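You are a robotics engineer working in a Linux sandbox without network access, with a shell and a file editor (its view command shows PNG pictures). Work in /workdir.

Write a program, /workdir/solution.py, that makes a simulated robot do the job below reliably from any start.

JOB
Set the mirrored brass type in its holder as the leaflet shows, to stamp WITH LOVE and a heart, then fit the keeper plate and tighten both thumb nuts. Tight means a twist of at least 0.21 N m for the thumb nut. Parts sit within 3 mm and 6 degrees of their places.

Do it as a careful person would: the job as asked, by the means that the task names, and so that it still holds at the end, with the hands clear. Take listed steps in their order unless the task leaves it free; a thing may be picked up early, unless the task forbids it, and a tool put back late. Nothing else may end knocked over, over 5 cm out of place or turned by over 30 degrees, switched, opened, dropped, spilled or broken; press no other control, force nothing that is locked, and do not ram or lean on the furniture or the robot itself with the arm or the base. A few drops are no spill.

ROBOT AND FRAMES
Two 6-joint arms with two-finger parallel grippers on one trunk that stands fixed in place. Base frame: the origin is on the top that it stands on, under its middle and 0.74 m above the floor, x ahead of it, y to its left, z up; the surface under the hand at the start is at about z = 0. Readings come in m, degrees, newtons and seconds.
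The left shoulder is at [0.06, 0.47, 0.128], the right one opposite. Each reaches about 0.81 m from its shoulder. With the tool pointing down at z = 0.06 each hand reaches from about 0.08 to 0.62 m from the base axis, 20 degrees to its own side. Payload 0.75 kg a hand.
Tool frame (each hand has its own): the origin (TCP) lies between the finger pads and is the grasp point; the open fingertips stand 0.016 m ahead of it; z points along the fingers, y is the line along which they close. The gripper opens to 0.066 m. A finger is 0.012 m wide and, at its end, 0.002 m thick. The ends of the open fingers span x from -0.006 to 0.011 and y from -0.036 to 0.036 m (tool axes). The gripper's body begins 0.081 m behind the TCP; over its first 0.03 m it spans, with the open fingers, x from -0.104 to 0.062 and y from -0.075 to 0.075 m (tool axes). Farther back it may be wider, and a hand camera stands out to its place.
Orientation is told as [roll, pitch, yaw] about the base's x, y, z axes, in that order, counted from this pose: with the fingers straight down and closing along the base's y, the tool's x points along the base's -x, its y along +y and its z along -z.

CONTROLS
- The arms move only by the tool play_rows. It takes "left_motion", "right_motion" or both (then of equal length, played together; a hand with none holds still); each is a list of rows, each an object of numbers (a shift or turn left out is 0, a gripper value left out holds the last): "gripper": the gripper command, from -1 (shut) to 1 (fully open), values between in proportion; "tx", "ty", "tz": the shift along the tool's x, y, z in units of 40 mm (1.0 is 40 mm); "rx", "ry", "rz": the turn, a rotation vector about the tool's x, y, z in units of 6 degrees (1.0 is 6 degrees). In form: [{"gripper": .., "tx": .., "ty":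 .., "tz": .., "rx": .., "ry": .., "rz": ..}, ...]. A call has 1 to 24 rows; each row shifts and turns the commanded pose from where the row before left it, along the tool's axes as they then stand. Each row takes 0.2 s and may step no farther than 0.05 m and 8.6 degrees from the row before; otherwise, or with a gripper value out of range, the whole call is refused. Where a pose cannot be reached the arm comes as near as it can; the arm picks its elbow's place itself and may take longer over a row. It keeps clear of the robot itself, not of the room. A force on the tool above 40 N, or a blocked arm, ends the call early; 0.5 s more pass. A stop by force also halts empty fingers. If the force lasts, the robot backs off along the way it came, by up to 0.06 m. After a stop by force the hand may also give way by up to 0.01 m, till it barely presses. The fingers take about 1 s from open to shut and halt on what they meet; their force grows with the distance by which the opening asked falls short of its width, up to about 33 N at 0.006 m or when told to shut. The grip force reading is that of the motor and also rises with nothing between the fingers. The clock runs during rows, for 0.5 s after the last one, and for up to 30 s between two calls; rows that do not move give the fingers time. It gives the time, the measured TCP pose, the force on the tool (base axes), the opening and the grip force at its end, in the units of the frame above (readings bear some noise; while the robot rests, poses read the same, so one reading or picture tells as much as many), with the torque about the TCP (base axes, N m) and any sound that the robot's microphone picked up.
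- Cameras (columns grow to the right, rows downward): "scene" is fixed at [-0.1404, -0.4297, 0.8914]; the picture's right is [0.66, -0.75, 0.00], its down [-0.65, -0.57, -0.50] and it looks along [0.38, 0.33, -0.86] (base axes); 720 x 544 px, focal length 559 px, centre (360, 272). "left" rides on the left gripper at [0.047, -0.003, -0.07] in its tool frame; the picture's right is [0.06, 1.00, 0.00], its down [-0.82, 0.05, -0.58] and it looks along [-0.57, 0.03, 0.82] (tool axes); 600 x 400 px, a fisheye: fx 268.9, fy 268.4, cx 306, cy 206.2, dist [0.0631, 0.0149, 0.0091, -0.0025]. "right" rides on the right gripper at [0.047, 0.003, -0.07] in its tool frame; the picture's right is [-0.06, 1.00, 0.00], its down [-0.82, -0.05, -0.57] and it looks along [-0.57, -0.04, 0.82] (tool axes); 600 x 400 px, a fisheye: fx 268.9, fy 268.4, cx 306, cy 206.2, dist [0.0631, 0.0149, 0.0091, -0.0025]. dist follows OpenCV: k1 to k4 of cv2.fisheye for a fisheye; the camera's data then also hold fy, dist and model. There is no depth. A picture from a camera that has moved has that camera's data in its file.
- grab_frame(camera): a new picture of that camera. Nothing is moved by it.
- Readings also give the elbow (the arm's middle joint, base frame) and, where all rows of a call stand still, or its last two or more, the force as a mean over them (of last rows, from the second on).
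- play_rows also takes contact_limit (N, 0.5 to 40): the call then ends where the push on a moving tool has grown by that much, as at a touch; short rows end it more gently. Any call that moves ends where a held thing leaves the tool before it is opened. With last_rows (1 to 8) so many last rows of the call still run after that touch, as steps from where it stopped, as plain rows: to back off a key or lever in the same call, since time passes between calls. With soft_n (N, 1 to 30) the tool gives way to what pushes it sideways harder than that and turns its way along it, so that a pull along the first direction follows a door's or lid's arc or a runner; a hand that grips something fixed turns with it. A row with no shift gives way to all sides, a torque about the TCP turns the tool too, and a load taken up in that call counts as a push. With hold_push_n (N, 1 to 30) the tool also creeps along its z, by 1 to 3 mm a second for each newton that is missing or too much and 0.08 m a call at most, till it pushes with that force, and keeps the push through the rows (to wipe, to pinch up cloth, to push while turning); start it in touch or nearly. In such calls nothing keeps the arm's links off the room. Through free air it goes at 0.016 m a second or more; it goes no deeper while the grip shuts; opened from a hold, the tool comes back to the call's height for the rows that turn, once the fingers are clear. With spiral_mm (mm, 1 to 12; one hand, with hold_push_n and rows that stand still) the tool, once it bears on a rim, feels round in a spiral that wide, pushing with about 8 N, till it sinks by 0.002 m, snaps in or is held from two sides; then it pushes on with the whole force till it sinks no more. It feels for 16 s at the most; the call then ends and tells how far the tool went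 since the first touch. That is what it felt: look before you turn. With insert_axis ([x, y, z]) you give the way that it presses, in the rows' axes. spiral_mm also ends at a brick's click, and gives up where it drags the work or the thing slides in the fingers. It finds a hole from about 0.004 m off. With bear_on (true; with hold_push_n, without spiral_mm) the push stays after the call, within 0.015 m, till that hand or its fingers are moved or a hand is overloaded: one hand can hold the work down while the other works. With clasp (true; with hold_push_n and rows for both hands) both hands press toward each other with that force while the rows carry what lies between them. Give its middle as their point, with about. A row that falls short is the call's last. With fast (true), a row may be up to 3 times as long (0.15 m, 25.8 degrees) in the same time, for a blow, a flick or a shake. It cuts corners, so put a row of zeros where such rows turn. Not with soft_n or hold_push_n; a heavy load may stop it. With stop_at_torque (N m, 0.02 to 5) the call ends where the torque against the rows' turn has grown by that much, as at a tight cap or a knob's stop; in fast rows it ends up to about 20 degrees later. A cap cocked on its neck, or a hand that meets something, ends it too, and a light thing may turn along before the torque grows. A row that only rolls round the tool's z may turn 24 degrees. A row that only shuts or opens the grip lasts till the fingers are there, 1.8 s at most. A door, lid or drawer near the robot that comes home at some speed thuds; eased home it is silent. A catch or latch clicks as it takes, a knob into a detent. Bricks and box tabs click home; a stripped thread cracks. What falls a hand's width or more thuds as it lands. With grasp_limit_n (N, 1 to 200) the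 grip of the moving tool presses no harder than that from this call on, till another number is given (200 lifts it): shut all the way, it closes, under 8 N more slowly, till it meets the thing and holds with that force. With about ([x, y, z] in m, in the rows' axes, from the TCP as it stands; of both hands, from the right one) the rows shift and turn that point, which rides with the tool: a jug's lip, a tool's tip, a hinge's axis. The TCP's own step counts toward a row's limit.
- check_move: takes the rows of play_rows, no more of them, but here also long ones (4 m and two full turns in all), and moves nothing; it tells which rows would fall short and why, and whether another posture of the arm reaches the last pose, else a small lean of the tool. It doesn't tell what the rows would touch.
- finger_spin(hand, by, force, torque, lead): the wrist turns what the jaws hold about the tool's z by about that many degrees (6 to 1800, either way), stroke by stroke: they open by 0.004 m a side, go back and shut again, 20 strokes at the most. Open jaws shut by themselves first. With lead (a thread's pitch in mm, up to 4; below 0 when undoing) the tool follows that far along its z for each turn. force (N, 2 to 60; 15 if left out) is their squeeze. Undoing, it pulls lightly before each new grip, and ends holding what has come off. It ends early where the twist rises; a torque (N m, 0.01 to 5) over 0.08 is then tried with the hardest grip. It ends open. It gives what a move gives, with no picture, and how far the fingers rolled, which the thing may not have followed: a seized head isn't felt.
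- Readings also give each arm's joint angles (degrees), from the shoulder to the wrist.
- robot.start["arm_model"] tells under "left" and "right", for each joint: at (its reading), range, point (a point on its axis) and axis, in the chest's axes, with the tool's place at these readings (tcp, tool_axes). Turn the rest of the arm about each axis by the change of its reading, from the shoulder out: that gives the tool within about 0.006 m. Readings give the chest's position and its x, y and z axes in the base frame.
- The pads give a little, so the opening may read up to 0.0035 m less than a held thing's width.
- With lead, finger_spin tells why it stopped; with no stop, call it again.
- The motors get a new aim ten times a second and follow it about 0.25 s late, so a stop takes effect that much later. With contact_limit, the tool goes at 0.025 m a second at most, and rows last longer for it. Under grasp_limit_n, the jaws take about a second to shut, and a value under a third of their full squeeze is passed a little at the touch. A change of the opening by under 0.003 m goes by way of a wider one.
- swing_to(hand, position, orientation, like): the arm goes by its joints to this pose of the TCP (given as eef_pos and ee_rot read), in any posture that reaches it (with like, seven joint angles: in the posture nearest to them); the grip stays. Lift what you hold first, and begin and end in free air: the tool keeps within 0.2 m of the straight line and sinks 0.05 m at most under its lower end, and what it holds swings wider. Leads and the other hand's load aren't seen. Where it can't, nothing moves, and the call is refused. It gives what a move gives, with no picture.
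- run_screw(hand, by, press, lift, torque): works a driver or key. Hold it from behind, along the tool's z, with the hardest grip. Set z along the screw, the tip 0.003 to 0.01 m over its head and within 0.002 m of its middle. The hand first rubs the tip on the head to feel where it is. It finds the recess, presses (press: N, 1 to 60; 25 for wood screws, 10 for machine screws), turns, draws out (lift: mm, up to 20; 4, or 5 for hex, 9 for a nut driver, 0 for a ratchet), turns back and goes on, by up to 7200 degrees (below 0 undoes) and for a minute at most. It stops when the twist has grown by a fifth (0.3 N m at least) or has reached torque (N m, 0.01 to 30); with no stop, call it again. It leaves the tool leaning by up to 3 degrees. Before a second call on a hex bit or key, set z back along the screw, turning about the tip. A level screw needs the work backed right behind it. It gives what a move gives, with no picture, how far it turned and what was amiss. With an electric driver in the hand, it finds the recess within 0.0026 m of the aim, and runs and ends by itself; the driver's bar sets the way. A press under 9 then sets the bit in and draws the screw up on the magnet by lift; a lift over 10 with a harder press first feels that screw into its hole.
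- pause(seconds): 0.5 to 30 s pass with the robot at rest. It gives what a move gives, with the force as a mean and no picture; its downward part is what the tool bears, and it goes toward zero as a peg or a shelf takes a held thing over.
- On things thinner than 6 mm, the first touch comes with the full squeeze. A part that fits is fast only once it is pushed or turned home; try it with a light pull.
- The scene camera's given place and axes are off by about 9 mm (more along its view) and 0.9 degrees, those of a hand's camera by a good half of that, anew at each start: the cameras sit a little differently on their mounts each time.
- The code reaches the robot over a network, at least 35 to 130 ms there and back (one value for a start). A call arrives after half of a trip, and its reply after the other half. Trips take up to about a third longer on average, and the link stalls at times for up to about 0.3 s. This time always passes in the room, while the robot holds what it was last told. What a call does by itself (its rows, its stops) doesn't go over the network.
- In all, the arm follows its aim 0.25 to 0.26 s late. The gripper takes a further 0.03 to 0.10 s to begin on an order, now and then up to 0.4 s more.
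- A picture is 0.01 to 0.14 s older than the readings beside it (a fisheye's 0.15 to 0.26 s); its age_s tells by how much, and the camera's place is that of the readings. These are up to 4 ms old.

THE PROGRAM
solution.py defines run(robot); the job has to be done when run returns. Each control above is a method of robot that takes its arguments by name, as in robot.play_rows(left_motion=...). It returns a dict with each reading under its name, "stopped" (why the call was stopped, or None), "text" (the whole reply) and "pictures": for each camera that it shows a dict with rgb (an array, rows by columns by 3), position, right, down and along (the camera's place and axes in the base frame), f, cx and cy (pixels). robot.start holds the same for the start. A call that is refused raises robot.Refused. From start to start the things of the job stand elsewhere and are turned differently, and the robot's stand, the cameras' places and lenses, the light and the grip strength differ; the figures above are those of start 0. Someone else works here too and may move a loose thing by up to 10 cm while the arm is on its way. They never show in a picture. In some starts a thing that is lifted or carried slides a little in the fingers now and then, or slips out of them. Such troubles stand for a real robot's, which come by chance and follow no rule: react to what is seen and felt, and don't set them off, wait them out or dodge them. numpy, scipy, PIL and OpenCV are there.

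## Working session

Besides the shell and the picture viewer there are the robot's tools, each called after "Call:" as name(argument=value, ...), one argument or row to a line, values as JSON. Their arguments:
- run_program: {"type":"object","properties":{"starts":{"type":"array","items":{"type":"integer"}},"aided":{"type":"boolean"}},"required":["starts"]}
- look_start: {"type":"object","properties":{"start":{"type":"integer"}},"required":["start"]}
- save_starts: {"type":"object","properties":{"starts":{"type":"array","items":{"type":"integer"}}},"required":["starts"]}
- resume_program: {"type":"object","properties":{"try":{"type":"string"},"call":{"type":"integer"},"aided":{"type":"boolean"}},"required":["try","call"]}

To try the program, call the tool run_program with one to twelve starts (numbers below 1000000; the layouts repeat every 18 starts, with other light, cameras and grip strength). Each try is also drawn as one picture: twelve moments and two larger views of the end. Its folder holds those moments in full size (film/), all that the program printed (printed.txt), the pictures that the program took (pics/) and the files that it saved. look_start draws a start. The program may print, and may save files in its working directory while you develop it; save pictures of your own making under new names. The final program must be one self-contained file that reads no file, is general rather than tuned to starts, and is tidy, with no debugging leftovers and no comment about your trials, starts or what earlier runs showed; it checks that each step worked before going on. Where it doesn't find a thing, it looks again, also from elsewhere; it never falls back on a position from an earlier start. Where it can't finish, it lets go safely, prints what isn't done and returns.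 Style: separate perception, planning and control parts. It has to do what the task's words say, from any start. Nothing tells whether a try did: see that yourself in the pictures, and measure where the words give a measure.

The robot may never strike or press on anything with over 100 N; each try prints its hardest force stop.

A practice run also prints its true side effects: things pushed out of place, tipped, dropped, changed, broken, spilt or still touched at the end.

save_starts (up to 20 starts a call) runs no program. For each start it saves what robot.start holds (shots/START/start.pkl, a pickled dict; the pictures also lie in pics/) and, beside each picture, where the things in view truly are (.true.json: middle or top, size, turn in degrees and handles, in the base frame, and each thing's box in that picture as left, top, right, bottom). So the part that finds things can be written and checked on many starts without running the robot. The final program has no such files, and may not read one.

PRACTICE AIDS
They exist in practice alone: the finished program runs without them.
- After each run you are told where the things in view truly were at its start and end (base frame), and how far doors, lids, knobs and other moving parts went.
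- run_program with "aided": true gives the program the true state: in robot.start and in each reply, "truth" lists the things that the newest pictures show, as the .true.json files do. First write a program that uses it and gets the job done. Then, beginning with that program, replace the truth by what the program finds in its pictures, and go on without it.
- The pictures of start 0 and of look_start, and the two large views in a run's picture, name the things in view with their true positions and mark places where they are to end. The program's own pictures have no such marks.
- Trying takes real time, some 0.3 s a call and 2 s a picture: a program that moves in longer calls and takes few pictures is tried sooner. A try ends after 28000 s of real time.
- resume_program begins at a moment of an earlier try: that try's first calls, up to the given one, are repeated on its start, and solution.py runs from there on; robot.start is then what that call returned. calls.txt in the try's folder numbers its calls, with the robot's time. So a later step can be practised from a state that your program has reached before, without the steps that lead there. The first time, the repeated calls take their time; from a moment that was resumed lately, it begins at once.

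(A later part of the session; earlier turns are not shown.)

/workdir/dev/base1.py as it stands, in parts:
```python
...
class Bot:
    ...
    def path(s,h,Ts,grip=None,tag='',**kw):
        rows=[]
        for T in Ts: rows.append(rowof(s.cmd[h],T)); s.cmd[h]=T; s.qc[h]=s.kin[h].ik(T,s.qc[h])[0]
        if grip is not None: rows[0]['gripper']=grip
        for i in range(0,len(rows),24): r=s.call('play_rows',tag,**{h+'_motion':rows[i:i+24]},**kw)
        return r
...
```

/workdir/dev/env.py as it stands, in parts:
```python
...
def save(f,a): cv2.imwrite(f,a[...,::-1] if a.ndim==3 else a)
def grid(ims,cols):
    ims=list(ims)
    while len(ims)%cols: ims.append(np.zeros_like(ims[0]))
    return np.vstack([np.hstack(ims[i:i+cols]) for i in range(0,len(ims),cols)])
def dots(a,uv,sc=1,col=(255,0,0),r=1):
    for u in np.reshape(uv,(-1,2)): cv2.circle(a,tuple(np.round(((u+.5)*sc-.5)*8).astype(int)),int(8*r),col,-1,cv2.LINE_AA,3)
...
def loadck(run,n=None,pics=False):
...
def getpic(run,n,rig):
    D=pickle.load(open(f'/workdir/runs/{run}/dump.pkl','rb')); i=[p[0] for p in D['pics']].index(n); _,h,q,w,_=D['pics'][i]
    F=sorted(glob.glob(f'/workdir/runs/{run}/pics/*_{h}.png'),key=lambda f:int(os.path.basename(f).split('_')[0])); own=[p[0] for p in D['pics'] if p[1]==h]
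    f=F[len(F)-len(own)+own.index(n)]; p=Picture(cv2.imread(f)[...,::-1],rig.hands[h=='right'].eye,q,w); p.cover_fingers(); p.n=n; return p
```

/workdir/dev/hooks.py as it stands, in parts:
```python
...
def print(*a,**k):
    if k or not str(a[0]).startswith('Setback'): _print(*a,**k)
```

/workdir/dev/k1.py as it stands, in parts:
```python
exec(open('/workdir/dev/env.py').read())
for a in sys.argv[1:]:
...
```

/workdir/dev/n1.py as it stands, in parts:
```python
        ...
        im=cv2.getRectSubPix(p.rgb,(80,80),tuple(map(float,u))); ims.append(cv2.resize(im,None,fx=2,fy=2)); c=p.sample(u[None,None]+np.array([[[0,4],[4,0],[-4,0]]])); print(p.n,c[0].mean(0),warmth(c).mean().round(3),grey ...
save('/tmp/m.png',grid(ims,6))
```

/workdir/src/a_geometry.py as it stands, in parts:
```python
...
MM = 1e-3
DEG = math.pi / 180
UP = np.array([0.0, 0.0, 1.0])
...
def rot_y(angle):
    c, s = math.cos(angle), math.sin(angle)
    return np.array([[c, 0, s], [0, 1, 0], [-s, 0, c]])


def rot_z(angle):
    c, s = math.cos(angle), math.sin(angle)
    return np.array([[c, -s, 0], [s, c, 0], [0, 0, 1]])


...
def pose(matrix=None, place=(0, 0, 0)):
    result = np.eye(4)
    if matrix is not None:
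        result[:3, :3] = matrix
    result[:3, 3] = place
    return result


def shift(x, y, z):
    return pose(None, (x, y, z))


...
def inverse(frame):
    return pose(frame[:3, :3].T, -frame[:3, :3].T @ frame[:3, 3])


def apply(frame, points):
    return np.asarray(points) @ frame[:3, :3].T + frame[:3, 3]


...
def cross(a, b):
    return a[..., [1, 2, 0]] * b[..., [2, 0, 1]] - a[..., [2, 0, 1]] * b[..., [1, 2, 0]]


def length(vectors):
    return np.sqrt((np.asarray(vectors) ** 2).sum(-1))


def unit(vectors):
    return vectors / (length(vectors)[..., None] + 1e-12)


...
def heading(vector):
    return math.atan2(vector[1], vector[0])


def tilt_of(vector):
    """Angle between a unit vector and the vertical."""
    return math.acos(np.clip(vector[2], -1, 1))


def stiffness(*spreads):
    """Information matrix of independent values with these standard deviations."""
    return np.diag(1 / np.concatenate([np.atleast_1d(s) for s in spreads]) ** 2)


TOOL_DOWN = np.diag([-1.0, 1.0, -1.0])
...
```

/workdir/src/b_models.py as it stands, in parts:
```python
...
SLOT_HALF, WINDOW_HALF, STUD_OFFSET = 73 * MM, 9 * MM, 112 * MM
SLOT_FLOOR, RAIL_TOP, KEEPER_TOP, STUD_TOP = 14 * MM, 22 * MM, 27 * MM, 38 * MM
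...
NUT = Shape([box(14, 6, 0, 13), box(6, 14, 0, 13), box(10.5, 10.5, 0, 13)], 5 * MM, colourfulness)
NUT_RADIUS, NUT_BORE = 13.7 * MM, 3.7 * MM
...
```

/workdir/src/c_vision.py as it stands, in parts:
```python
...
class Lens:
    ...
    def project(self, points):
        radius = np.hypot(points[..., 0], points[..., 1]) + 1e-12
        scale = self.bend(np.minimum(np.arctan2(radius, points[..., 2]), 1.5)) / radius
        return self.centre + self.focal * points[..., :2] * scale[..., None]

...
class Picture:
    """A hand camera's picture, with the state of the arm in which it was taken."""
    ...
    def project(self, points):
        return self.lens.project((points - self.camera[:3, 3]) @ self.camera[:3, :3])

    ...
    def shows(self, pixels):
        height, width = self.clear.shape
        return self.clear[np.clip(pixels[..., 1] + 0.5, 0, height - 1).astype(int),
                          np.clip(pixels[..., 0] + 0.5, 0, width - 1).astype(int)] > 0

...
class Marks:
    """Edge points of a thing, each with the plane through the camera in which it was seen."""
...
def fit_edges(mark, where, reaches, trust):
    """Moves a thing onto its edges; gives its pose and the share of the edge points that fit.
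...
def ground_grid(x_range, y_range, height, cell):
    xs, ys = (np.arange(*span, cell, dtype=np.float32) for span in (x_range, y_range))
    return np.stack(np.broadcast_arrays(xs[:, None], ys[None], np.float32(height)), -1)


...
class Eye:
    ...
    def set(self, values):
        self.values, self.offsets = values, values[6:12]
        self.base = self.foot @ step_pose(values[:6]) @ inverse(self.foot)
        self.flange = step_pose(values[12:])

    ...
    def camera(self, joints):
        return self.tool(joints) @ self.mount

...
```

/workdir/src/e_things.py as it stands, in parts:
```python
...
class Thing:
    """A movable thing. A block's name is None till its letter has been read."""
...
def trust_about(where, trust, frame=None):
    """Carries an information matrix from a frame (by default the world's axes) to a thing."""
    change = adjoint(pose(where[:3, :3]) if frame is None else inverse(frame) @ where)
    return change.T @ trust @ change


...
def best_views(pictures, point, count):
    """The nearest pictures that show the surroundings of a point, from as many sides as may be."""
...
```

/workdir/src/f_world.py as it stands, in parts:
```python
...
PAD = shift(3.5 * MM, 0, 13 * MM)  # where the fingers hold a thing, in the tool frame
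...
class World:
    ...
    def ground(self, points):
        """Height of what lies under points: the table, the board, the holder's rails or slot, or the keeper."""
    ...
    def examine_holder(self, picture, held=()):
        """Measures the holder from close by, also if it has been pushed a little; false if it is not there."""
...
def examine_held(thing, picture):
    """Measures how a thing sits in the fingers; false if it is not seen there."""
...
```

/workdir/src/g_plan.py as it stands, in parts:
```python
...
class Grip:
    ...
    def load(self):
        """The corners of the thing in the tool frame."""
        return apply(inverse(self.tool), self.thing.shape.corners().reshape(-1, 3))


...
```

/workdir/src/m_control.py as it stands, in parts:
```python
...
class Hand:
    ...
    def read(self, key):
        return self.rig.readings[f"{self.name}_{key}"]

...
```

```bash
cd /workdir; cat src/c_vision.py; cat dev/env.py
```

```text
# ======================================================================================
# Perception: pictures and edges
# ======================================================================================

class Lens:
    """A fisheye lens."""

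    def __init__(self, data):
        self.focal = np.array([data["f"], data["fy"]])
        self.centre = np.array([data["cx"], data["cy"]])
        self.dist = data["dist"]
        self.angles = np.linspace(0, 1.5, 600)
        self.radii = self.bend(self.angles)

    def bend(self, angle):
        square, (k1, k2, k3, k4) = angle * angle, self.dist
        return angle * (1 + square * (k1 + square * (k2 + square * (k3 + square * k4))))

    def project(self, points):
        radius = np.hypot(points[..., 0], points[..., 1]) + 1e-12
        scale = self.bend(np.minimum(np.arctan2(radius, points[..., 2]), 1.5)) / radius
        return self.centre + self.focal * points[..., :2] * scale[..., None]

    def rays(self, pixels):
        flat = (pixels - self.centre) / self.focal
        radius = length(flat)[..., None] + 1e-12
        angle = np.interp(radius, self.radii, self.angles)
        return np.concatenate([flat * np.sin(angle) / radius, np.cos(angle)], -1)


class Picture:
    """A hand camera's picture, with the state of the arm in which it was taken."""

    def __init__(self, rgb, eye, joints, opening):
        self.rgb, self.eye, self.lens = np.ascontiguousarray(rgb), eye, eye.lens
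        self.joints, self.opening = joints, opening
        self.camera = eye.camera(joints)
        self.clear = np.ones(rgb.shape[:2], np.uint8)
        self.light = np.percentile(rgb[20:200:8, 60:540:8].mean(-1), 70)

    def cover_fingers(self):
        """Marks what the fingers and the rim of the lens hide."""
        self.clear[:] = 0
        cv2.circle(self.clear, tuple(int(v) for v in self.lens.centre), 325, 1, -1)
        self.clear[:4] = self.clear[-4:] = self.clear[:, :4] = self.clear[:, -4:] = 0
        share = np.linspace(0, 1, 5)[:, None, None]
        rim = (FINGER_COVER[:-1] * (1 - share) + FINGER_COVER[1:] * share).swapaxes(0, 1)
        for side in (-1, 1):
            points = (rim.reshape(-1, 3) + [0, self.opening / 2, 0]) * [1, side, 1]
            pixels = self.lens.project(apply(inverse(self.eye.mount), points))
            corner = [[self.lens.centre[0] + side * 600, 600], [pixels[0, 0], 600]]
            cv2.fillPoly(self.clear, [np.round(np.vstack([pixels, corner])).astype(np.int32)], 0)

    def without(self, things):
        """A copy of the picture in which these things are covered."""
        picture = copy.copy(self)
        picture.clear = self.clear.copy()
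        for thing in things:
            for corners in self.project(apply(thing.pose, thing.shape.corners(0.8 * MM))):
                cv2.fillConvexPoly(picture.clear, cv2.convexHull(np.round(corners).astype(np.int32)), 0)
        return picture

    def project(self, points):
        return self.lens.project((points - self.camera[:3, 3]) @ self.camera[:3, :3])

    def rays(self, pixels):
        return self.lens.rays(pixels) @ self.camera[:3, :3].T

    def shows(self, pixels):
        height, width = self.clear.shape
        return self.clear[np.clip(pixels[..., 1] + 0.5, 0, height - 1).astype(int),
                          np.clip(pixels[..., 0] + 0.5, 0, width - 1).astype(int)] > 0

    def sample(self, pixels):
        """Colours, without the camera's cast, at a two-dimensional array of pixels."""
        return cv2.remap(self.rgb, pixels.astype(np.float32), None, cv2.INTER_LINEAR,
                         borderMode=cv2.BORDER_REPLICATE) * self.eye.balance


def peaks(steps, values):
    """Place and height of the highest inner peak of each row; the height is 0 without a peak."""
    rows, best = np.arange(len(values)), values[:, 1:-1].argmax(1) + 1
    before, top, after = (values[rows, best + k] for k in (-1, 0, 1))
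    fine = np.clip(0.5 * (before - after) / np.minimum(before - 2 * top + after, -1e-9), -1, 1)
    return (steps[best] + fine * (steps[1] - steps[0]),
            np.where((top >= before) & (top >= after), top, 0))


def seek_edges(picture, pixels, normals, reach, cue):
    """Looks along each normal for an edge: its offset in pixels and whether one was found."""
    steps = np.arange(-reach - 1.5, reach + 1.6, 0.5)
    lines = pixels[:, None] + steps[:, None] * normals[:, None]
    along = 1.2 * normals[:, None, ::-1] * [1, -1]
    colours = (picture.sample(lines - along) + picture.sample(lines)
               + picture.sample(lines + along)) / 3
    change, steps = length(colours[:, 4:] - colours[:, :-4]), steps[2:-2]
    if cue is None:
        offsets, strength = peaks(steps, change)
        return offsets, strength > 12
    value = cue(colours)
    rough, rise = peaks(steps, (value[:, 4:] - value[:, :-4]) * (1 - 0.3 * (steps / reach) ** 2))
    offsets, strength = peaks(steps, change * (np.abs(steps - rough[:, None]) < 1.6))
    return np.where(strength > 0, offsets, rough), rise > 0.025


class Marks:
    """Edge points of a thing, each with the plane through the camera in which it was seen."""

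    def __init__(self, picture, points, pixels, normals, reach, cue, weight=1.0):
        self.picture, self.sought = picture, len(points)
        self.points, self.planes, self.weight = points, points, weight
        if len(points):
            offsets, found = seek_edges(picture, pixels, normals, reach, cue)
            pixels = pixels + offsets[:, None] * normals
            found &= picture.shows(pixels)
            pixels, along = pixels[found], normals[found, ::-1] * [1, -1]
            self.points = points[found]
            self.planes = unit(cross(picture.lens.rays(pixels), picture.lens.rays(pixels + along)))

    def errors(self, where):
        """Misses in pixels, and how they change with a step of the thing in its own axes."""
        view = inverse(self.picture.camera) @ where
        seen = apply(view, self.points)
        planes = self.planes * (self.picture.lens.focal[0] / length(seen))[:, None]
        own = planes @ view[:3, :3]
        return (planes * seen).sum(1), np.hstack([own, cross(self.points, own)])

    def equations(self, where, scale):
        """Robustly weighted normal equations for a step of the thing."""
        errors, slopes = self.errors(where)
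        weighted = slopes.T * (self.weight / (1 + (errors / scale) ** 2) ** 2 / scale ** 2)
        return weighted @ slopes, weighted @ errors

    def hits(self, where, within=1.0):
        return int((np.abs(self.errors(where)[0]) < within).sum())


def mark_shape(picture, shape, where, reach):
    """Seeks the outline of a shape, and its inner edges too once the pose is nearly right."""
    points, pixels, normals, outer = shape.outline(picture, where, reach <= 3 or shape is MATS)
    marks = [Marks(picture, points[outer], pixels[outer], normals[outer], reach, shape.cue)]
    if reach <= 3 and not outer.all():
        marks.append(Marks(picture, points[~outer], pixels[~outer], normals[~outer], 2.5, None, 0.5))
    return marks


def fit_edges(mark, where, reaches, trust):
    """Moves a thing onto its edges; gives its pose and the share of the edge points that fit.

    mark(pose, reach) gives the Marks; trust is the information matrix of the first pose.
    """
    first, marks = where, []
    for reach in reaches:
        marks = mark(where, reach)
        for _ in range(4):
            matrix, vector = trust.copy(), trust @ step_between(first, where)
            for group in marks:
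                more = group.equations(where, max(reach / 4, 0.6))
                matrix, vector = matrix + more[0], vector + more[1]
            where = where @ step_pose(-np.linalg.solve(matrix, vector))
    return where, sum(m.hits(where) for m in marks) / max(sum(m.sought for m in marks), 20)


def fit_shape(pictures, shape, where, reaches, trust):
    return fit_edges(lambda now, reach: [m for p in pictures for m in mark_shape(p, shape, now, reach)],
                     where, reaches, trust)


def ground_grid(x_range, y_range, height, cell):
    xs, ys = (np.arange(*span, cell, dtype=np.float32) for span in (x_range, y_range))
    return np.stack(np.broadcast_arrays(xs[:, None], ys[None], np.float32(height)), -1)


# ======================================================================================
# Perception: where the hands truly are
# ======================================================================================

class Eye:
    """The true pose of a hand and of its camera as a function of the joint readings.

    The unknowns are a step of the arm's foot, an offset of each joint, a step of the tool
    on the wrist and the camera's mount on the tool.
    """

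    TRUST = stiffness([3 * MM] * 3, [0.7 * DEG] * 3, [3 * DEG] * 6, [1.5 * MM] * 3, [0.3 * DEG] * 3)

    def __init__(self, linkage, data, tool):
        self.linkage, self.lens = linkage, Lens(data)
        axes = np.array([data["right"], data["down"], data["along"]]).T
        self.mount = inverse(tool) @ pose(rotation(rotation_vector(axes)), data["position"])
        self.foot = pose(None, linkage.shoulder)
        self.balance = np.ones(3, np.float32)  # the gains that take out the camera's colour cast
        self.set(np.zeros(18))

    def set(self, values):
        self.values, self.offsets = values, values[6:12]
        self.base = self.foot @ step_pose(values[:6]) @ inverse(self.foot)
        self.flange = step_pose(values[12:])

    def tool(self, joints):
        return self.base @ self.linkage.forward(joints + self.offsets) @ self.flange

    def camera(self, joints):
        return self.tool(joints) @ self.mount

    def joints(self, tool):
        """The joint readings at which the tool truly has this pose."""
        return self.linkage.solve(inverse(self.base) @ tool @ inverse(self.flange)) - self.offsets

    def slopes(self, joints):
        """Step of the camera, in its own axes, for a change of each unknown."""
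        to_camera = adjoint(inverse(self.mount))
        return np.hstack([adjoint(inverse(self.camera(joints)) @ self.foot),
                          to_camera @ self.linkage.jacobian(joints + self.offsets), to_camera])

    def fit_balance(self, pictures):
        """Finds the colour cast from pictures that mostly show the table."""
        colours = np.vstack([picture.rgb[20:180:8, 60:540:8].reshape(-1, 3) for picture in pictures]) + 1.0
        self.balance = np.float32(WOOD / WOOD[1] / np.median(colours / colours[:, 1:2], 0))

    def fit_mount(self, pictures):
        """Finds the camera's place on the tool from the outline of the fingers."""
        def mark(tool, reach):
            marks = []
            for picture, side in itertools.product(pictures, (-1, 1)):
                edges = (FINGER_EDGES + [0, picture.opening / 2, 0]) * [1, side, 1]
                shares = np.linspace(0.1, 0.88, 10), np.linspace(0.25, 0.75, 4), np.linspace(0.1, 0.88, 10)
                points, ahead = (np.vstack([a + (s[:, None] + more) * (b - a) for (a, b), s in zip(edges, shares)])
                                 for more in (0, 0.01))
                pixels = picture.project(apply(tool, points))
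                normals = unit(picture.project(apply(tool, ahead)) - pixels)[:, ::-1] * [side, -side]
                marks.append(Marks(picture, points, pixels, normals, reach,
                                   lambda colours: 0.1 * brightness(colours)))
            return marks

        for picture in pictures:
            picture.camera, picture.clear[:] = np.eye(4), 1
        tool, share = fit_edges(mark, inverse(self.mount), (36, 24, 12, 5, 3),
                                stiffness([5 * MM] * 3, [0.3 * DEG] * 3))
        self.mount = inverse(tool)
        return share
import os; os.environ['OPENBLAS_NUM_THREADS']='1'
import glob,pickle,json,sys,time,os
for _f in sorted(glob.glob('/workdir/src/[a-y]_*.py')): exec(compile(open(_f).read(),_f,'exec'))
np.set_printoptions(linewidth=220,precision=2,suppress=True,sign=" ",floatmode="fixed")
def rd(r,h): a=np.array(r[h+'_ee_rot'])*DEG; return tool_pose(r[h+'_eef_pos'],a[2],a[1],a[0])
def save(f,a): cv2.imwrite(f,a[...,::-1] if a.ndim==3 else a)
def grid(ims,cols):
    ims=list(ims)
    while len(ims)%cols: ims.append(np.zeros_like(ims[0]))
    return np.vstack([np.hstack(ims[i:i+cols]) for i in range(0,len(ims),cols)])
def dots(a,uv,sc=1,col=(255,0,0),r=1):
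    for u in np.reshape(uv,(-1,2)): cv2.circle(a,tuple(np.round(((u+.5)*sc-.5)*8).astype(int)),int(8*r),col,-1,cv2.LINE_AA,3)
def short(n): return n.replace('letter ','').replace(' type block','').replace('steel type ','').replace('black ','').replace('thumb ','').replace(' plate','')
def truth(s):
    d={}
    for f in glob.glob(f'/workdir/shots/{s%18}/pics/*.true.json'):
        for t in json.load(open(f))['things']:
            k=short(t['name']); d[k+str(t['centre'][1]) if k in('nut','type') or k[:4]=='type' else k]=t
    if 'keeper' in d:
        kx,ky,_=d['keeper']['centre']
        for k,(x,y) in dict(s=(.01,.2),n=(-.045,.2),a=(-.1,.23)).items(): d.setdefault(k,dict(centre=[kx+x,ky+y,.025],yaw=-90,tilt=0,foot_top_z=[.008,.042]))
    return d
def load5(s):
    log=pickle.load(open(f'/workdir/runs/005_start{s}/log.pkl','rb')); st=log[0][2]; last=st
    eyes={h:Eye(Linkage(st,h),st['pictures'][h],rd(st,h)) for h in('left','right')}; P={h:[] for h in eyes}
    for name,kw,r in log[1:]:
        if name=='grab_frame':
            h=kw['camera']; P[h].append(Picture(r['pictures'][h]['rgb'],eyes[h],eyes[h].linkage.solve(rd(last,h)),last[h+'_gripper_width']))
        elif 'left_eef_pos' in r: last=r
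    return eyes,P
def loadrun(run,cal=True,tags=None):
    "dump, eyes, pictures of a run"
    D=pickle.load(open(f'/workdir/runs/{run}/dump.pkl','rb')); st=D['start']
    eyes={h:Eye(Linkage(st,h),st['pictures'][h],rd(st,h)) for h in('left','right')}
    if cal:
        for h,e in eyes.items(): e.set(D['eyes'][h][0]); e.mount=D['eyes'][h][1]
    P=[]; F={h:sorted(glob.glob(f'/workdir/runs/{run}/pics/*_{h}.png'),key=lambda f:int(os.path.basename(f).split('_')[0]))[1:] for h in eyes}
    for n,h,q,w,tag in D['pics']:
        f=F[h].pop(0)
        if tags is not None and not tags(tag): continue
        p=Picture(cv2.imread(f)[...,::-1],eyes[h],q,w); p.n,p.hand,p.tag,p.file=n,h,tag,f; p.cover_fingers(); P.append(p)
    return D,eyes,P
SURV=['007_start2','007_start9','008_start1','008_start15','008_start16','008_start6','006_start4']+[f'005_start{s}' for s in(3,5,7,8,10,11)]
def loadsurvey(run):
    "calibrated survey (cached): eyes, pictures, poses, W, truth"
    s=int(run.split('start')[1]); f=f'/tmp/sv_{run}.pkl'
    if run[:3]=='005': eyes,P=load5(s); P=P['left']+P['right']
    else: D,eyes,P=loadrun(run,False,lambda t:t in('survey',None))
    if os.path.exists(f):
        ps,E,C=pickle.load(open(f,'rb'))
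        for h,e in eyes.items(): e.set(E[h][0]); e.mount,e.balance=E[h][1:]
        for p,c in zip(P,C): p.camera=c; p.cover_fingers()
    else:
        ps=calibrate(list(eyes.values()),P); pickle.dump((ps,{h:(e.values,e.mount,e.balance) for h,e in eyes.items()},[p.camera for p in P]),open(f,'wb'))
    T=truth(s); kc=np.array(T['keeper']['centre']); W=pose(rot_z(heading(ps['board'][:3,0])*(s!=15))); W[:2,3]=(ps['keeper'][:3,3]-W[:3,:3]@kc)[:2]
    return eyes,P,ps,W,T
def groundof(ps): return lambda p: np.where((np.abs(apply(inverse(ps['board']),p)[...,:2])<BOARD[1,:2]).all(-1),8*MM,0.)
def wire(a,p,shape,where,sc=1,o=(0,0),col=(255,0,0)):
    _,px,_,outer=shape.outline(p,where,False); dots(a,px[outer]-o,sc,col,.8); dots(a,px[~outer]-o,sc,(0,255,255),.6)
_h=open('/workdir/dev/hooks.py').read(); exec(_h[_h.index('def _restore'):_h.index('def _begin')])
def log(*a): print(*a)
def loadck(run,n=None,pics=False):
    "rig, world (at the last checkpoint <= n), pictures"
    D=pickle.load(open(f'/workdir/runs/{run}/dump.pkl','rb')); CK=pickle.load(open(f'/workdir/runs/{run}/ck.pkl','rb'))
    class R: start=D['start']
    rig=Rig(R); w=_restore(CK[max([k for k in CK if n is None or k<=n] or [min(CK)])],rig.hands)
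    if (rig.hands[0].eye.balance==1).all():
        P=[getpic(run,p[0],rig) for p in D['pics'][:22]]
        for h in rig.hands: h.eye.fit_balance([p for p in P if p.eye is h.eye])
    return rig,w
def getpic(run,n,rig):
    D=pickle.load(open(f'/workdir/runs/{run}/dump.pkl','rb')); i=[p[0] for p in D['pics']].index(n); _,h,q,w,_=D['pics'][i]
    F=sorted(glob.glob(f'/workdir/runs/{run}/pics/*_{h}.png'),key=lambda f:int(os.path.basename(f).split('_')[0])); own=[p[0] for p in D['pics'] if p[1]==h]
    f=F[len(F)-len(own)+own.index(n)]; p=Picture(cv2.imread(f)[...,::-1],rig.hands[h=='right'].eye,q,w); p.cover_fingers(); p.n=n; return p
```

```bash
cd /workdir
cp -r src /tmp/src_backup_2
cat > dev/n3.py <<'E'
exec(open('/workdir/dev/env.py').read())
import re
def log(*a): pass
cases=[]
for d in sorted(glob.glob('/workdir/runs/02[89]_start*')):
    L=open(d+'/log.txt').read().split('\n'); run=os.path.basename(d); k=0
    for i,l in enumerate(L):
        if ' held ' in l and i+2<len(L) and 'steer [0 0 4]' in L[i+2] and k<2+(run[-2:]=='51'):
            n=int(l[1:].split(' ')[0]); k+=1
            rig,w=loadck(run,n); p=getpic(run,n,rig); hand=rig.hands[p.hand if 0 else int(p.eye is rig.hands[1].eye)]
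            tool=p.camera@inverse(p.eye.mount); nut=Thing(NUT,tool@PAD@shift(-2.5*MM,0,0)@pose(TOOL_DOWN)@shift(0,0,-5.5*MM),'nut')
            examine_held(nut,p); w.examine_holder(p,[nut])
            side=np.sign(apply(inverse(w.holder.pose),nut.middle)[1])
            cases.append((run,n,p,w,nut,side))
pickle.dump([(run,n,p.rgb,p.camera,p.eye,p.joints,p.opening,w.holder.pose,nut.pose,side) for run,n,p,w,nut,side in cases],open('/tmp/studs.pkl','wb'))
E
time python3 dev/n3.py
cat > dev/n4.py <<'E'
exec(open('/workdir/dev/env.py').read())
ims=[]
for run,n,rgb,cam,eye,q,op,H,N,side in pickle.load(open('/tmp/studs.pkl','rb')):
    p=Picture(rgb,eye,q,op); S=H@shift(0,side*STUD_OFFSET,0); c=p.project(apply(S,(0,0,.033))); o=np.round(c).astype(int)-20
    im=cv2.resize(rgb[o[1]:o[1]+40,o[0]:o[0]+40],None,fx=4,fy=4,interpolation=cv2.INTER_CUBIC)
    a=np.arange(12)*30*DEG; ring=np.c_[np.cos(a),np.sin(a),0*a]
    dots(im,p.project(apply(S,ring*.003+STUD_TOP*UP))-o,4,(255,0,0),.8); dots(im,p.project(apply(S,ring*.0045+KEEPER_TOP*UP))-o,4,(0,255,0),.8)
    cv2.putText(im,f'{run[-2:]}:{n}',(2,12),0,.4,(255,255,0)); ims.append(im)
save('/tmp/m.png',grid(ims,8))
E
python3 dev/n4.py
```

```text
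real	0m18.160s
user	0m16.326s
sys	0m1.065s
```

View /tmp/m.png

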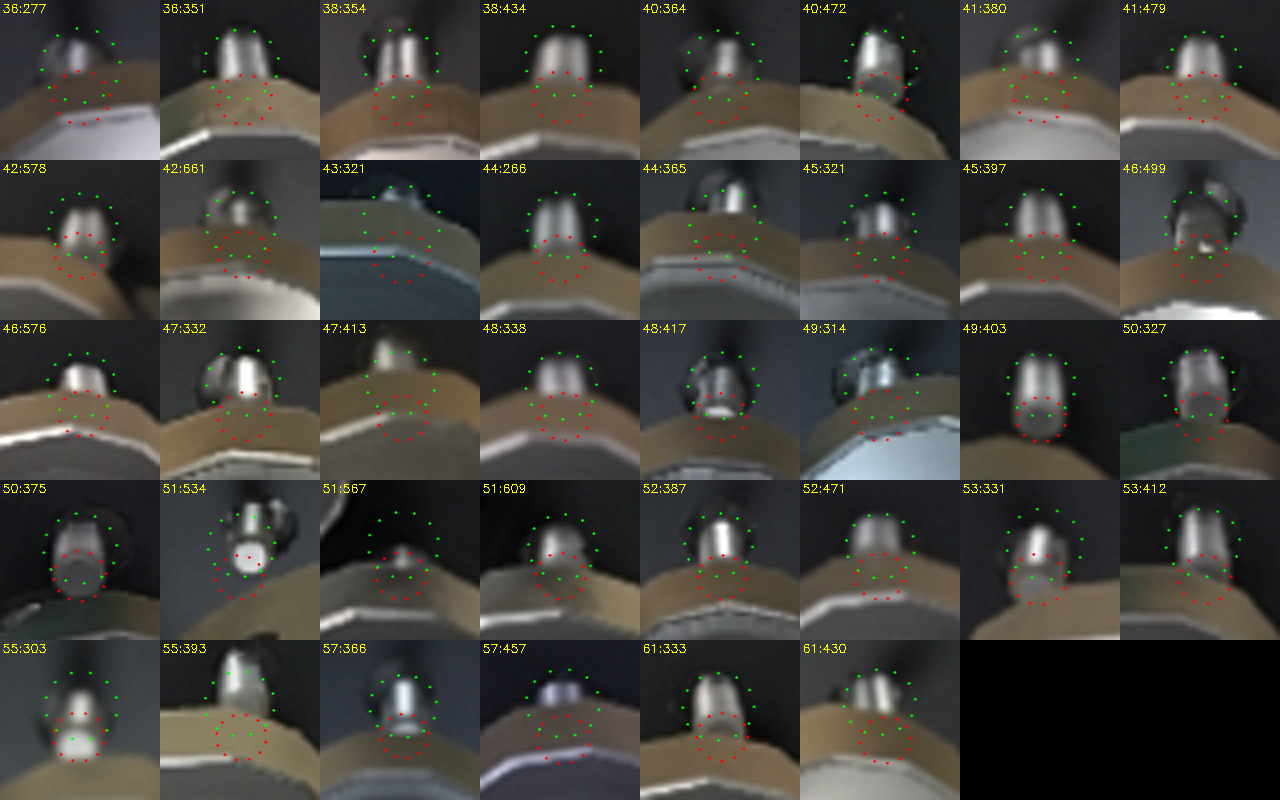

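```bash
cd /workdir; python3 - <<'E'
import json,glob
seen=set()
for s in range(18):
    for f in glob.glob(f'shots/{s}/pics/*scene*.true.json'):
        for t in json.load(open(f))['things']:
            if 'nut' in t['name'] and (t.get('tilt',0)>5 or s<2): print(s,t)
E
cat src/d_calibrate.py; cat dev/m_f.py; sed -n 1,110p src/a_geometry.py
```

```text
0 {'name': 'thumb nut', 'centre': [0.4, 0.244, 0.015], 'size': [0.028, 0.028, 0.013], 'yaw': 180.0, 'tilt': 0, 'foot_top_z': [0.008, 0.021], 'box': [278, 122, 292, 136]}
0 {'name': 'thumb nut', 'centre': [0.398, -0.253, 0.015], 'size': [0.028, 0.028, 0.013], 'yaw': -21.0, 'tilt': 0, 'foot_top_z': [0.008, 0.021], 'box': [473, 255, 489, 271]}
1 {'name': 'thumb nut', 'centre': [0.45, 0.015, 0.009], 'size': [0.028, 0.028, 0.013], 'yaw': 94.0, 'tilt': 16, 'foot_top_z': [-0.002, 0.019], 'box': [234, 256, 249, 270]}
1 {'name': 'thumb nut', 'centre': [0.255, 0.098, 0.015], 'size': [0.028, 0.028, 0.013], 'yaw': 25.0, 'tilt': 0, 'foot_top_z': [0.008, 0.021], 'box': [302, 332, 318, 335]}
3 {'name': 'thumb nut', 'centre': [0.397, 0.051, 0.011], 'size': [0.028, 0.028, 0.013], 'yaw': 172.0, 'tilt': 36, 'foot_top_z': [-0.003, 0.025]}
5 {'name': 'thumb nut', 'centre': [0.191, 0.185, 0.01], 'size': [0.028, 0.028, 0.013], 'yaw': 164.0, 'tilt': 34, 'foot_top_z': [-0.005, 0.026], 'box': [288, 293, 301, 306]}
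8 {'name': 'thumb nut', 'centre': [0.445, -0.116, 0.012], 'size': [0.028, 0.028, 0.013], 'yaw': -63.0, 'tilt': 44, 'foot_top_z': [-0.006, 0.031], 'box': [453, 325, 469, 337]}
14 {'name': 'thumb nut', 'centre': [0.445, -0.021, 0.012], 'size': [0.028, 0.028, 0.013], 'yaw': 25.0, 'tilt': 45, 'foot_top_z': [-0.005, 0.029], 'box': [320, 286, 333, 296]}
16 {'name': 'thumb nut', 'centre': [0.369, 0.33, 0.009], 'size': [0.028, 0.028, 0.013], 'yaw': 106.0, 'tilt': 16, 'foot_top_z': [-0.002, 0.02], 'box': [136, 421, 155, 439]}
17 {'name': 'thumb nut', 'centre': [0.345, 0.377, 0.011], 'size': [0.028, 0.028, 0.013], 'yaw': 110.0, 'tilt': 38, 'foot_top_z': [-0.005, 0.027], 'box': [314, 97, 332, 110]}


def footprint(boxes, yaw, cell, half, grow=0.0):
    """Top view of boxes as a 0/1 picture whose rows run along x, centred on the origin."""
    rows, columns = (round(h / cell) for h in half)
    canvas = np.zeros((2 * rows + 1, 2 * columns + 1), np.float32)
    for low, high in boxes:
        low, high = low[:2] - grow, high[:2] + grow
        corners = np.array([low, (low[0], high[1]), high, (high[0], low[1])]) @ rot_z(yaw)[:2, :2].T
        corners = (corners / cell + [rows, columns])[:, ::-1]
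        cv2.fillConvexPoly(canvas, np.round(corners * 16).astype(np.int32), 1.0, shift=4)
    return canvas


def match_footprint(votes, grid, boxes, yaws, half, band):
    """Best planar pose of a footprint on a map that is positive on the thing, negative off it."""
    cell, best = float(grid[1, 0, 0] - grid[0, 0, 0]), (-np.inf, None)
    for yaw in yaws:
        inner = footprint(boxes, yaw, cell, half)
        template = 2 * inner - footprint(boxes, yaw, cell, half, band)
        scores = cv2.matchTemplate(votes, template / np.abs(template).sum(), cv2.TM_CCORR)
        row, column = np.unravel_index(scores.argmax(), scores.shape)
        if scores[row, column] > best[0]:
            x, y, _ = grid[row + inner.shape[0] // 2, column + inner.shape[1] // 2]
            best = float(scores[row, column]), pose(rot_z(yaw), (x, y, 0))
    return best


def vote_map(pictures, grid, judge):
    """Mean of a judgement of colours, from -1 to 1, over the pictures that show each grid point."""
    total, count = 0, 0
    for picture in pictures:
        pixels = picture.project(grid)
        shown = picture.shows(pixels)
        total, count = total + judge(picture.sample(pixels)) * shown, count + shown
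    return (total / np.maximum(count, 1)).astype(np.float32)


def green_vote(colours):
    return np.clip((-0.07 - redness(colours)) / 0.02, -1, 1)


def grey_vote(colours):
    return np.minimum(np.clip((0.05 - warmth(colours)) / 0.02, -1, 1), -green_vote(colours))


def mark_mats(picture):
    """Finds the mats in a picture whose camera pose is still rough: their pose and Marks."""
    grid = ground_grid((0.0, 0.5), (-0.5, 0.5), 8 * MM, 5 * MM)
    _, board = match_footprint(vote_map([picture], grid, green_vote), grid, MATS.boxes,
                               np.arange(-6, 7, 3) * DEG, (0.15, 0.34), 20 * MM)
    board, share = fit_shape([picture], MATS, board, (24, 12, 5),
                             stiffness([20 * MM] * 3, [3 * DEG] * 3))
    marks = mark_shape(picture, MATS, board, 3)[0]
    return (board, marks) if share > 0.6 and marks.hits(board) >= 40 else None


def find_bar(pictures, shape, board, heights, skip=None, hints=()):
    """Finds the holder or the keeper, both long and grey, anywhere in front of the leaflet."""
    x, y, _ = board[:3, 3]
    grid = ground_grid((x - 0.36, x + 0.27), (y - 0.36, y + 0.36), heights[0] + 8 * MM, 4 * MM)
    votes = vote_map(pictures, grid, grey_vote)
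    votes[(grid[..., 0] > x + 0.14) & (votes > 0)] = 0
    if skip is not None:
        votes[(np.abs(apply(inverse(skip), grid)[..., :2]) < HOLDER.boxes[0, 1, :2]).all(-1)] = -0.5
    score, where = match_footprint(votes, grid, shape.boxes, np.arange(-60, 61, 3) * DEG,
                                   (0.14, 0.15), 8 * MM)
    starts = [raised(where, height) for height in heights if score > 0.25] + list(hints)
    trust = stiffness([8 * MM] * 3, [2 * DEG, 5 * DEG, 3 * DEG])
    where, share = max((fit_shape(pictures, shape, start, (14, 8, 4, 3), trust) for start in starts),
                       key=lambda fit: fit[1], default=(None, 0))
    log('  bar', round(score, 2), round(share, 2))
    return where if share > 0.35 else None


def adjust(eyes, poses, sightings, scales):
    """Fits the arms' unknowns and the poses of the things to all edges at once.

    poses maps names to poses, with "board" first; sightings are pairs of a name and Marks.
    Each picture may also stray a little from the arm's model.
    """
    pictures = list({id(m.picture): m.picture for _, m in sightings}.values())
    keys = [id(e) for e in eyes] + list(poses) + [id(p) for p in pictures]
    sizes = [18] * len(eyes) + [6] * (len(poses) + len(pictures))
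    slot = {k: np.arange(end - size, end) for k, size, end in zip(keys, sizes, np.cumsum(sizes))}
    trust = np.zeros(sum(sizes))
    values = np.zeros(sum(sizes))
    for eye in eyes:
        trust[slot[id(eye)]], values[slot[id(eye)]] = np.diag(Eye.TRUST), eye.values
    for picture in pictures:
        trust[slot[id(picture)]] = np.diag(stiffness([0.2 * MM] * 3, [0.04 * DEG] * 3))
    loose = np.diag(stiffness([0.1] * 3, [1.0] * 3)).copy()
    for name in poses:
        trust[slot[name]] = loose
    trust[slot["board"][2:5]] = 1e12  # the board lies flat on the table
    first = dict(poses)
    for scale in scales:
        matrix, vector = np.diag(trust), trust * values
        slopes = {}
        for picture in pictures:
            picture.camera = picture.eye.camera(picture.joints) @ step_pose(values[slot[id(picture)]])
            slopes[id(picture)] = np.hstack([picture.eye.slopes(picture.joints), np.eye(6)])
        for name, marks in sightings:
            picture = marks.picture
            local, pull = marks.equations(poses[name], scale)
            chain = np.hstack([np.eye(6), -adjoint(inverse(poses[name]) @ picture.camera)
                               @ slopes[id(picture)]])
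            index = np.concatenate([slot[name], slot[id(picture.eye)], slot[id(picture)]])
            matrix[np.ix_(index, index)] += 0.2 * chain.T @ local @ chain
            vector[index] += 0.2 * chain.T @ pull
        values -= np.linalg.solve(matrix, vector)
        for eye in eyes:
            eye.set(values[slot[id(eye)]].copy())
        for name in poses:
            poses[name] = first[name] @ step_pose(values[slot[name]])
    for picture in pictures:
        picture.camera = picture.eye.camera(picture.joints) @ step_pose(values[slot[id(picture)]])


def calibrate(eyes, pictures):
    """Calibrates both arms on the mats, the holder and the keeper; gives their poses, or None."""
    for eye in eyes:
        own = [p for p in pictures if p.eye is eye]
        if eye.fit_mount(own[:3]) < 0.6 and eye.fit_mount(own[3:6]) < 0.6:
            return None
        eye.fit_balance(own)
    for picture in pictures:
        picture.cover_fingers()
        picture.camera = picture.eye.camera(picture.joints)
    found = [f for f in map(mark_mats, pictures) if f]
    if any(sum(m.picture.eye is eye for _, m in found) < 3 for eye in eyes):
        return None
    poses = {"board": shift(*np.median([b[:2, 3] for b, _ in found], 0), 0)}
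    adjust(eyes, poses, [("board", m) for _, m in found], (100, 50, 20, 8, 3, 1.5, 1))
    for picture in pictures:
        picture.camera = picture.eye.camera(picture.joints)
    clearest = [m.picture for _, m in found]
    poses["holder"] = find_bar(clearest, HOLDER, poses["board"], HOLDER_HEIGHTS)
    if poses["holder"] is None:
        return None
    poses["keeper"] = find_bar(clearest, KEEPER, poses["board"], KEEPER_HEIGHTS, poses["holder"])
    if poses["keeper"] is None:
        return None
    shapes = {"board": MATS, "holder": HOLDER, "keeper": KEEPER}
    for reach in (6, 3, 3):
        sightings = [(name, marks) for picture in pictures for name, shape in shapes.items()
                     for marks in mark_shape(picture, shape, poses[name], reach)]
        adjust(eyes, poses, sightings, [max(reach / 4, 0.6)] * 3)
    return poses
# resume before the keeper: spoil the row, cock the first nut
def _tr(rig):
    r=rig.robot.grab_frame(camera='scene'); _N[0]+=1
    tr=r.get('truth') or []; tr=tr['things'] if isinstance(tr,dict) else tr; hy=[t for t in tr if 'holder' in t['name']][0]['centre'][1]
    ys=sorted(t['centre'][1]-hy for t in tr if 'block' in t['name'] and t['centre'][2]>.033)
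    return np.round((np.array(ys)-(np.arange(len(ys))-4.5)*.0143)*1e3,1),' '.join(f"{_short(t['name'])[-6:][0].upper()}{np.round(np.array(t['centre'])*1e3).astype(int).tolist()}{t['yaw']:.0f}/{t['tilt']}".replace(', ',',') for t in tr if 'nut' in t['name'] or 'holder' in t['name'] or 'keeper' in t['name'])
_step=Job.step
def _st(self):
    _check(self); _dump(); log('TRUTH',*_tr(self.rig)); _step(self)
Job.step=_st
_sn=Job.start_nut
def _s2(self,hand,seat): _sn(self,hand,shift(*(((.0027,0),(0,.0027))[len(self.world.fitted)-1]),0)@seat)
Job.start_nut=_s2
def run(robot):
    try:
        rig,world=_begin(robot); job=Job(rig,world)
        b=world.row[-1]; m=Planner(world,job.hands,b,[]).moves(b.pose,True)[0]; job.hover(m.hand,b.pose@m.grip.tool); job.grasp(m); job.shift_home(m.hand,shift(0,-.005,0)@slot_pose(9),.5)
        job.work(); job.leave(); log('END',job.undone(),*_tr(rig)); print('END',job.undone()); _check(job)
    except Exception: log(traceback.format_exc()); print('EXC')
    _dump()
"""Set mirrored brass type in its holder, fit the keeper plate and tighten both thumb nuts.

The file has five parts: geometry, the models of the things, perception, planning and control;
the job itself follows at the end. Lengths are in metres, angles in radians, poses are 4x4
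matrices. The world frame has the table top at z = 0 and lies close to the robot's base frame.
"""
import copy
import functools
import itertools
import math

import cv2
import numpy as np

MM = 1e-3
DEG = math.pi / 180
UP = np.array([0.0, 0.0, 1.0])


class Setback(Exception):
    """A step did not work as planned."""


# ======================================================================================
# Geometry
# ======================================================================================

def rot_x(angle):
    c, s = math.cos(angle), math.sin(angle)
    return np.array([[1, 0, 0], [0, c, -s], [0, s, c]])


def rot_y(angle):
    c, s = math.cos(angle), math.sin(angle)
    return np.array([[c, 0, s], [0, 1, 0], [-s, 0, c]])


def rot_z(angle):
    c, s = math.cos(angle), math.sin(angle)
    return np.array([[c, -s, 0], [s, c, 0], [0, 0, 1]])


def rotation(vector):
    return cv2.Rodrigues(np.asarray(vector, float))[0]


def rotation_vector(matrix):
    return cv2.Rodrigues(np.ascontiguousarray(matrix[:3, :3]))[0].ravel()


def pose(matrix=None, place=(0, 0, 0)):
    result = np.eye(4)
    if matrix is not None:
        result[:3, :3] = matrix
    result[:3, 3] = place
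    return result


def shift(x, y, z):
    return pose(None, (x, y, z))


def raised(frame, height):
    return shift(0, 0, height) @ frame


def inverse(frame):
    return pose(frame[:3, :3].T, -frame[:3, :3].T @ frame[:3, 3])


def apply(frame, points):
    return np.asarray(points) @ frame[:3, :3].T + frame[:3, 3]


def step_pose(step):
    """The pose that a small step (shift, rotation vector) stands for."""
    return pose(rotation(step[3:6]), step[:3])


def step_between(first, second):
    """The step, in the axes of the first pose, that leads to the second."""
    change = inverse(first) @ second
    return np.concatenate([change[:3, 3], rotation_vector(change)])


def adjoint(frame):
    """Matrix that carries a small step from the axes of a frame to those of its parent."""
    matrix, (x, y, z) = frame[:3, :3], frame[:3, 3]
    result = np.zeros((6, 6))
    result[:3, :3] = result[3:, 3:] = matrix
    result[:3, 3:] = np.array([[0, -z, y], [z, 0, -x], [-y, x, 0]]) @ matrix
    return result


def cross(a, b):
    return a[..., [1, 2, 0]] * b[..., [2, 0, 1]] - a[..., [2, 0, 1]] * b[..., [1, 2, 0]]


def length(vectors):
    return np.sqrt((np.asarray(vectors) ** 2).sum(-1))


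def unit(vectors):
    return vectors / (length(vectors)[..., None] + 1e-12)


def wrap(angle):
    return (angle + math.pi) % (2 * math.pi) - math.pi
```

```bash
cd /workdir; cat > dev/nutlib.py <<'E'
COLLAR_RADIUS, COLLAR_TOP = 8 * MM, 3 * MM
def nut_edges(where, eye):
    """Points on the edges of a nut that are seen from a place, and the edges' directions there."""
    eye = apply(inverse(where), eye)
    angles = np.arange(36) * 10 * DEG
    spokes = np.column_stack([np.cos(angles), np.sin(angles), np.zeros(36)])
    points, tangents = [], []
    for radius, height, facing in ((NUT_RADIUS, NUT.height, 1), (NUT_RADIUS, COLLAR_TOP, -1), (COLLAR_RADIUS, 0, -1),
                                   (NUT_BORE, NUT.height, 1), (NUT_BORE, 0, -1)):
        own = spokes[::round(NUT_RADIUS / radius - 0.4)]
        rim = radius * own + height * UP
        seen = facing * unit(eye - rim)[:, 2] > 0.1
        if radius > NUT_BORE:
            behind = rim + (eye - rim) * (COLLAR_TOP - height) / (eye[2] - height)
            seen |= ((unit(eye - rim) * own).sum(1) > 0.1) & (length(behind[:, :2]) > NUT_RADIUS - 0.1 * MM)
        points.append(rim[seen])
        tangents.append(cross(UP, own[seen]))
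    if length(eye[:2]) > 0.4 * length(eye):
        for side, height in itertools.product((1, -1), (5, 8, 11)):
            spoke = rot_z(heading(eye) + side * math.acos(NUT_RADIUS / length(eye[:2])))[:, 0]
            points.append([NUT_RADIUS * spoke + height * MM * UP])
            tangents.append([UP])
    return np.vstack(points), np.vstack(tangents)

def project_edges(picture, where):
    points, tangents = nut_edges(where, picture.camera[:3, 3])
    pixels = picture.project(apply(where, points))
    along = unit(picture.project(apply(where, points + 1e-4 * tangents)) - pixels)
    return points, pixels, along[:, ::-1] * [-1, 1]

def edge_map(picture, blur, soft=40):
    image = cv2.GaussianBlur(picture.rgb.astype(np.float32), None, 0.7)
    slope = cv2.Sobel(image, -1, 1, 0) + 1j * cv2.Sobel(image, -1, 0, 1)
    square = (slope ** 2).mean(-1)
    square = square / (np.abs(square) + soft ** 2) * picture.clear
    return cv2.GaussianBlur(np.dstack([square.real, square.imag]).astype(np.float32), None, blur)

def edge_scores(picture, edges, where, offsets, level=0.25):
    _, pixels, normals = project_edges(picture, where)
    centre = apply(where, NUT.height / 2 * UP)
    pixels = pixels + (picture.project(centre + offsets) - picture.project(centre))[:, None]
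    found = cv2.remap(edges, pixels.astype(np.float32), None, cv2.INTER_LINEAR)
    wanted = np.column_stack([normals[:, 0] ** 2 - normals[:, 1] ** 2, 2 * normals[:, 0] * normals[:, 1]])
    return (((found * wanted).sum(-1) - level) * picture.shows(pixels)).sum(1) / 50

def fit_any(pictures, where, reaches, trust):
    def mark(where, reach):
        marks = []
        for picture in pictures:
            points, pixels, normals = project_edges(picture, where)
            keep = picture.shows(pixels)
            marks.append(Marks(picture, points[keep], pixels[keep], normals[keep], reach, None))
        return marks
    return fit_edges(mark, where, reaches, trust)

def nut_rest(tilt, yaw, place):
    turn = rot_z(yaw) @ rot_y(tilt)
    drop = max(r * math.sin(tilt) + (NUT.height / 2 - z) * math.cos(tilt) for r, z in ((COLLAR_RADIUS, 0), (13*MM, COLLAR_TOP), (13*MM, NUT.height)))
    return pose(turn, place + drop * UP - turn[:, 2] * NUT.height / 2)

def search_any(views, seed, ground, level=.25, span=14):
    places = ground_grid((-span * MM, (span+1) * MM), (-span * MM, (span+1) * MM), 0, 2 * MM).reshape(-1, 3) + seed
    places[:, 2] = ground(places)
    places = np.vstack([places, places[places[:,2]>0]*[1,1,0]+np.array([0,0,1])*places[:,2].min()]) if np.ptp(places[:,2])>3*MM else places
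    maps = [edge_map(v, 1.0) for v in views]
    guesses = [nut_rest(tilt * DEG, yaw * DEG, places[0]) for tilt in range(0, 181, 18) for yaw in np.linspace(0, 360, 1 + round(17 * math.sin(tilt * DEG)), endpoint=False)]
    mid=places[len(places)//4]-places[0]
    guesses=[shift(*mid)@g for g in guesses]; offs=places-places[0]-mid
    scores = np.array([sum(edge_scores(v, m, g, offs, level) for v, m in zip(views, maps)) for g in guesses]) / len(views)
    out = []
    for i in np.argsort(-scores.max(1))[:14]:
        where = shift(*offs[scores[i].argmax()]) @ guesses[i]
        t=tilt_of(where[:3,2])
        where, share = fit_any(views, where, (3.5, 2), trust_about(where, stiffness([3 * MM] * 2, 1.5 * MM, [10 * DEG] * 3)))
        sc = np.mean([edge_scores(v, m, where, np.zeros((1, 3)), level) for v, m in zip(views, maps)])
        out.append((sc, share, scores[i].max(), where))
    return sorted(out, key=lambda o: -o[0])
E
cat > dev/n5.py <<'E'
exec(open('/workdir/dev/env.py').read()); exec(open('/workdir/dev/nutlib.py').read())
def log(*a): pass
C=[('029_start51',470,478,(407,178)),('029_start51',729,730,(219,-13)),('029_start51',550,558,(170,5)),('029_start50',337,337,None),('029_start50',345,345,None),('029_start50',358,366,None),('029_start51',544,544,None),('029_start50',295,304,(445,-21))]
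ims=[]
for run,a,b,seed in C:
    D=pickle.load(open(f'/workdir/runs/{run}/dump.pkl','rb')); rig,w=loadck(run,a); P=[getpic(run,p[0],rig) for p in D['pics'] if a<=p[0]<=b]
    if seed is None:
        w.examine_holder(P[0]); s=min((apply(w.holder.pose,(0,y*STUD_OFFSET,.03)) for y in(1,-1)),key=lambda s:length(s-(P[0].camera@shift(0,0,.15))[:3,3]))
    else: s=np.array([*seed,15])*MM
    V=best_views(P,s,4); t=time.time(); out=search_any(V,s,w.ground); print(run,a,len(V),f'{time.time()-t:.1f}s')
    for sc,sh,s0,wh in out[:14:3]: print(f'   {sc:.2f} {sh:.2f} {s0:.2f}',apply(wh,(0,0,.0065))*1e3,round(tilt_of(wh[:3,2])/DEG),round(heading(wh[:3,2])/DEG))
    for p in (V*4)[:4]:
        wh=out[0][3]; c=p.project(apply(wh,(0,0,.0065))); o=np.round(c).astype(int)-40
        im=cv2.resize(cv2.getRectSubPix(p.rgb,(80,80),tuple(o+39.5)),None,fx=2,fy=2,interpolation=cv2.INTER_CUBIC); dots(im,project_edges(p,wh)[1]-o,2,(255,0,0),.6); ims.append(im)
save('/tmp/m.png',cv2.resize(grid(ims,8),None,fx=1.25,fy=1.25))
E
python3 dev/n5.py
```

```text
029_start51 470 4 1.9s
   0.05 0.75 -0.03 [ 408.88  179.89   20.25] 90 -125
   -0.10 0.25 -0.11 [ 407.90  184.66   13.41] 8 -172
   -0.13 0.26 -0.13 [ 409.64  183.80   15.66] 27 169
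   -0.13 0.25 -0.14 [ 407.46  186.53   17.17] 21 -78
   -0.15 0.26 -0.13 [ 406.81  175.37   17.60] 38 5
029_start51 729 1 0.8s
   0.33 0.58 0.19 [217.73 -12.36  17.55] 176 16
   0.30 0.60 0.24 [218.54 -12.29  15.88] 178 -167
   0.27 0.45 0.15 [220.20 -11.61  10.46] 171 65
   0.25 0.55 0.23 [220.51 -12.03  11.06] 170 29
   0.19 0.26 0.13 [219.75 -12.76  11.06] 170 -93
029_start51 550 4 2.0s
   0.48 0.85 0.12 [185.46  -8.07  32.94] 1 -20
   0.48 0.83 0.19 [185.48  -7.95  33.21] 3 -37
   0.28 0.49 0.08 [185.54  -8.02  36.06] 178 155
   0.22 0.38 0.14 [184.68  -8.37  36.99] 31 29
   0.05 0.28 0.10 [184.83  -7.06  38.24] 50 -24
029_start50 337 1 0.6s
   0.51 0.55 0.18 [ 262.59 -121.01   48.95] 47 79
   0.19 0.38 0.18 [ 262.46 -120.74   47.68] 13 -121
   0.09 0.31 0.14 [ 262.94 -119.86   47.70] 19 1
   -0.19 0.15 0.16 [ 250.18 -118.56   19.04] 35 -38
   -0.28 0.17 0.25 [ 251.40 -116.32   21.32] 137 -102
029_start50 345 1 0.7s
   0.16 0.48 0.02 [ 247.51 -125.36   52.13] 64 -144
   0.06 0.24 0.05 [ 271.20 -130.26   51.02] 146 -63
   0.03 0.41 0.04 [ 269.50 -141.27   20.90] 97 143
   0.01 0.23 0.03 [ 267.20 -128.14   49.55] 160 -122
   -0.15 0.28 0.05 [ 249.56 -115.04   20.68] 79 -131
029_start50 358 4 3.5s
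   0.11 0.71 -0.11 [ 258.13 -131.50   52.05] 90 70
   -0.05 0.32 -0.06 [ 259.26 -149.88   19.91] 72 121
   -0.07 0.37 -0.11 [ 264.17 -121.63   20.56] 68 -148
   -0.11 0.38 -0.12 [ 260.25 -130.56   48.51] 37 165
   -0.13 0.31 -0.11 [ 257.27 -149.02   21.49] 70 147
029_start51 544 1 0.6s
   0.08 0.36 0.07 [155.79  -0.37  42.64] 105 167
   0.01 0.37 -0.02 [ 179.90   11.97   39.38] 56 167
   -0.01 0.39 -0.02 [ 176.31   22.69   41.02] 110 -131
   -0.04 0.22 0.05 [155.19  -0.63  40.92] 86 158
   -0.07 0.25 -0.04 [ 175.45   12.06   41.06] 72 -170
029_start50 295 4 3.0s
   0.19 0.70 0.01 [449.12 -18.14  11.98] 43 0
   0.11 0.54 -0.09 [449.06 -16.70  12.24] 44 -8
   -0.09 0.31 -0.09 [452.62 -18.19   6.73] 3 -154
   -0.10 0.33 -0.11 [452.51 -19.91   8.88] 17 121
   -0.11 0.30 -0.12 [448.90 -21.16  14.23] 127 -169
```

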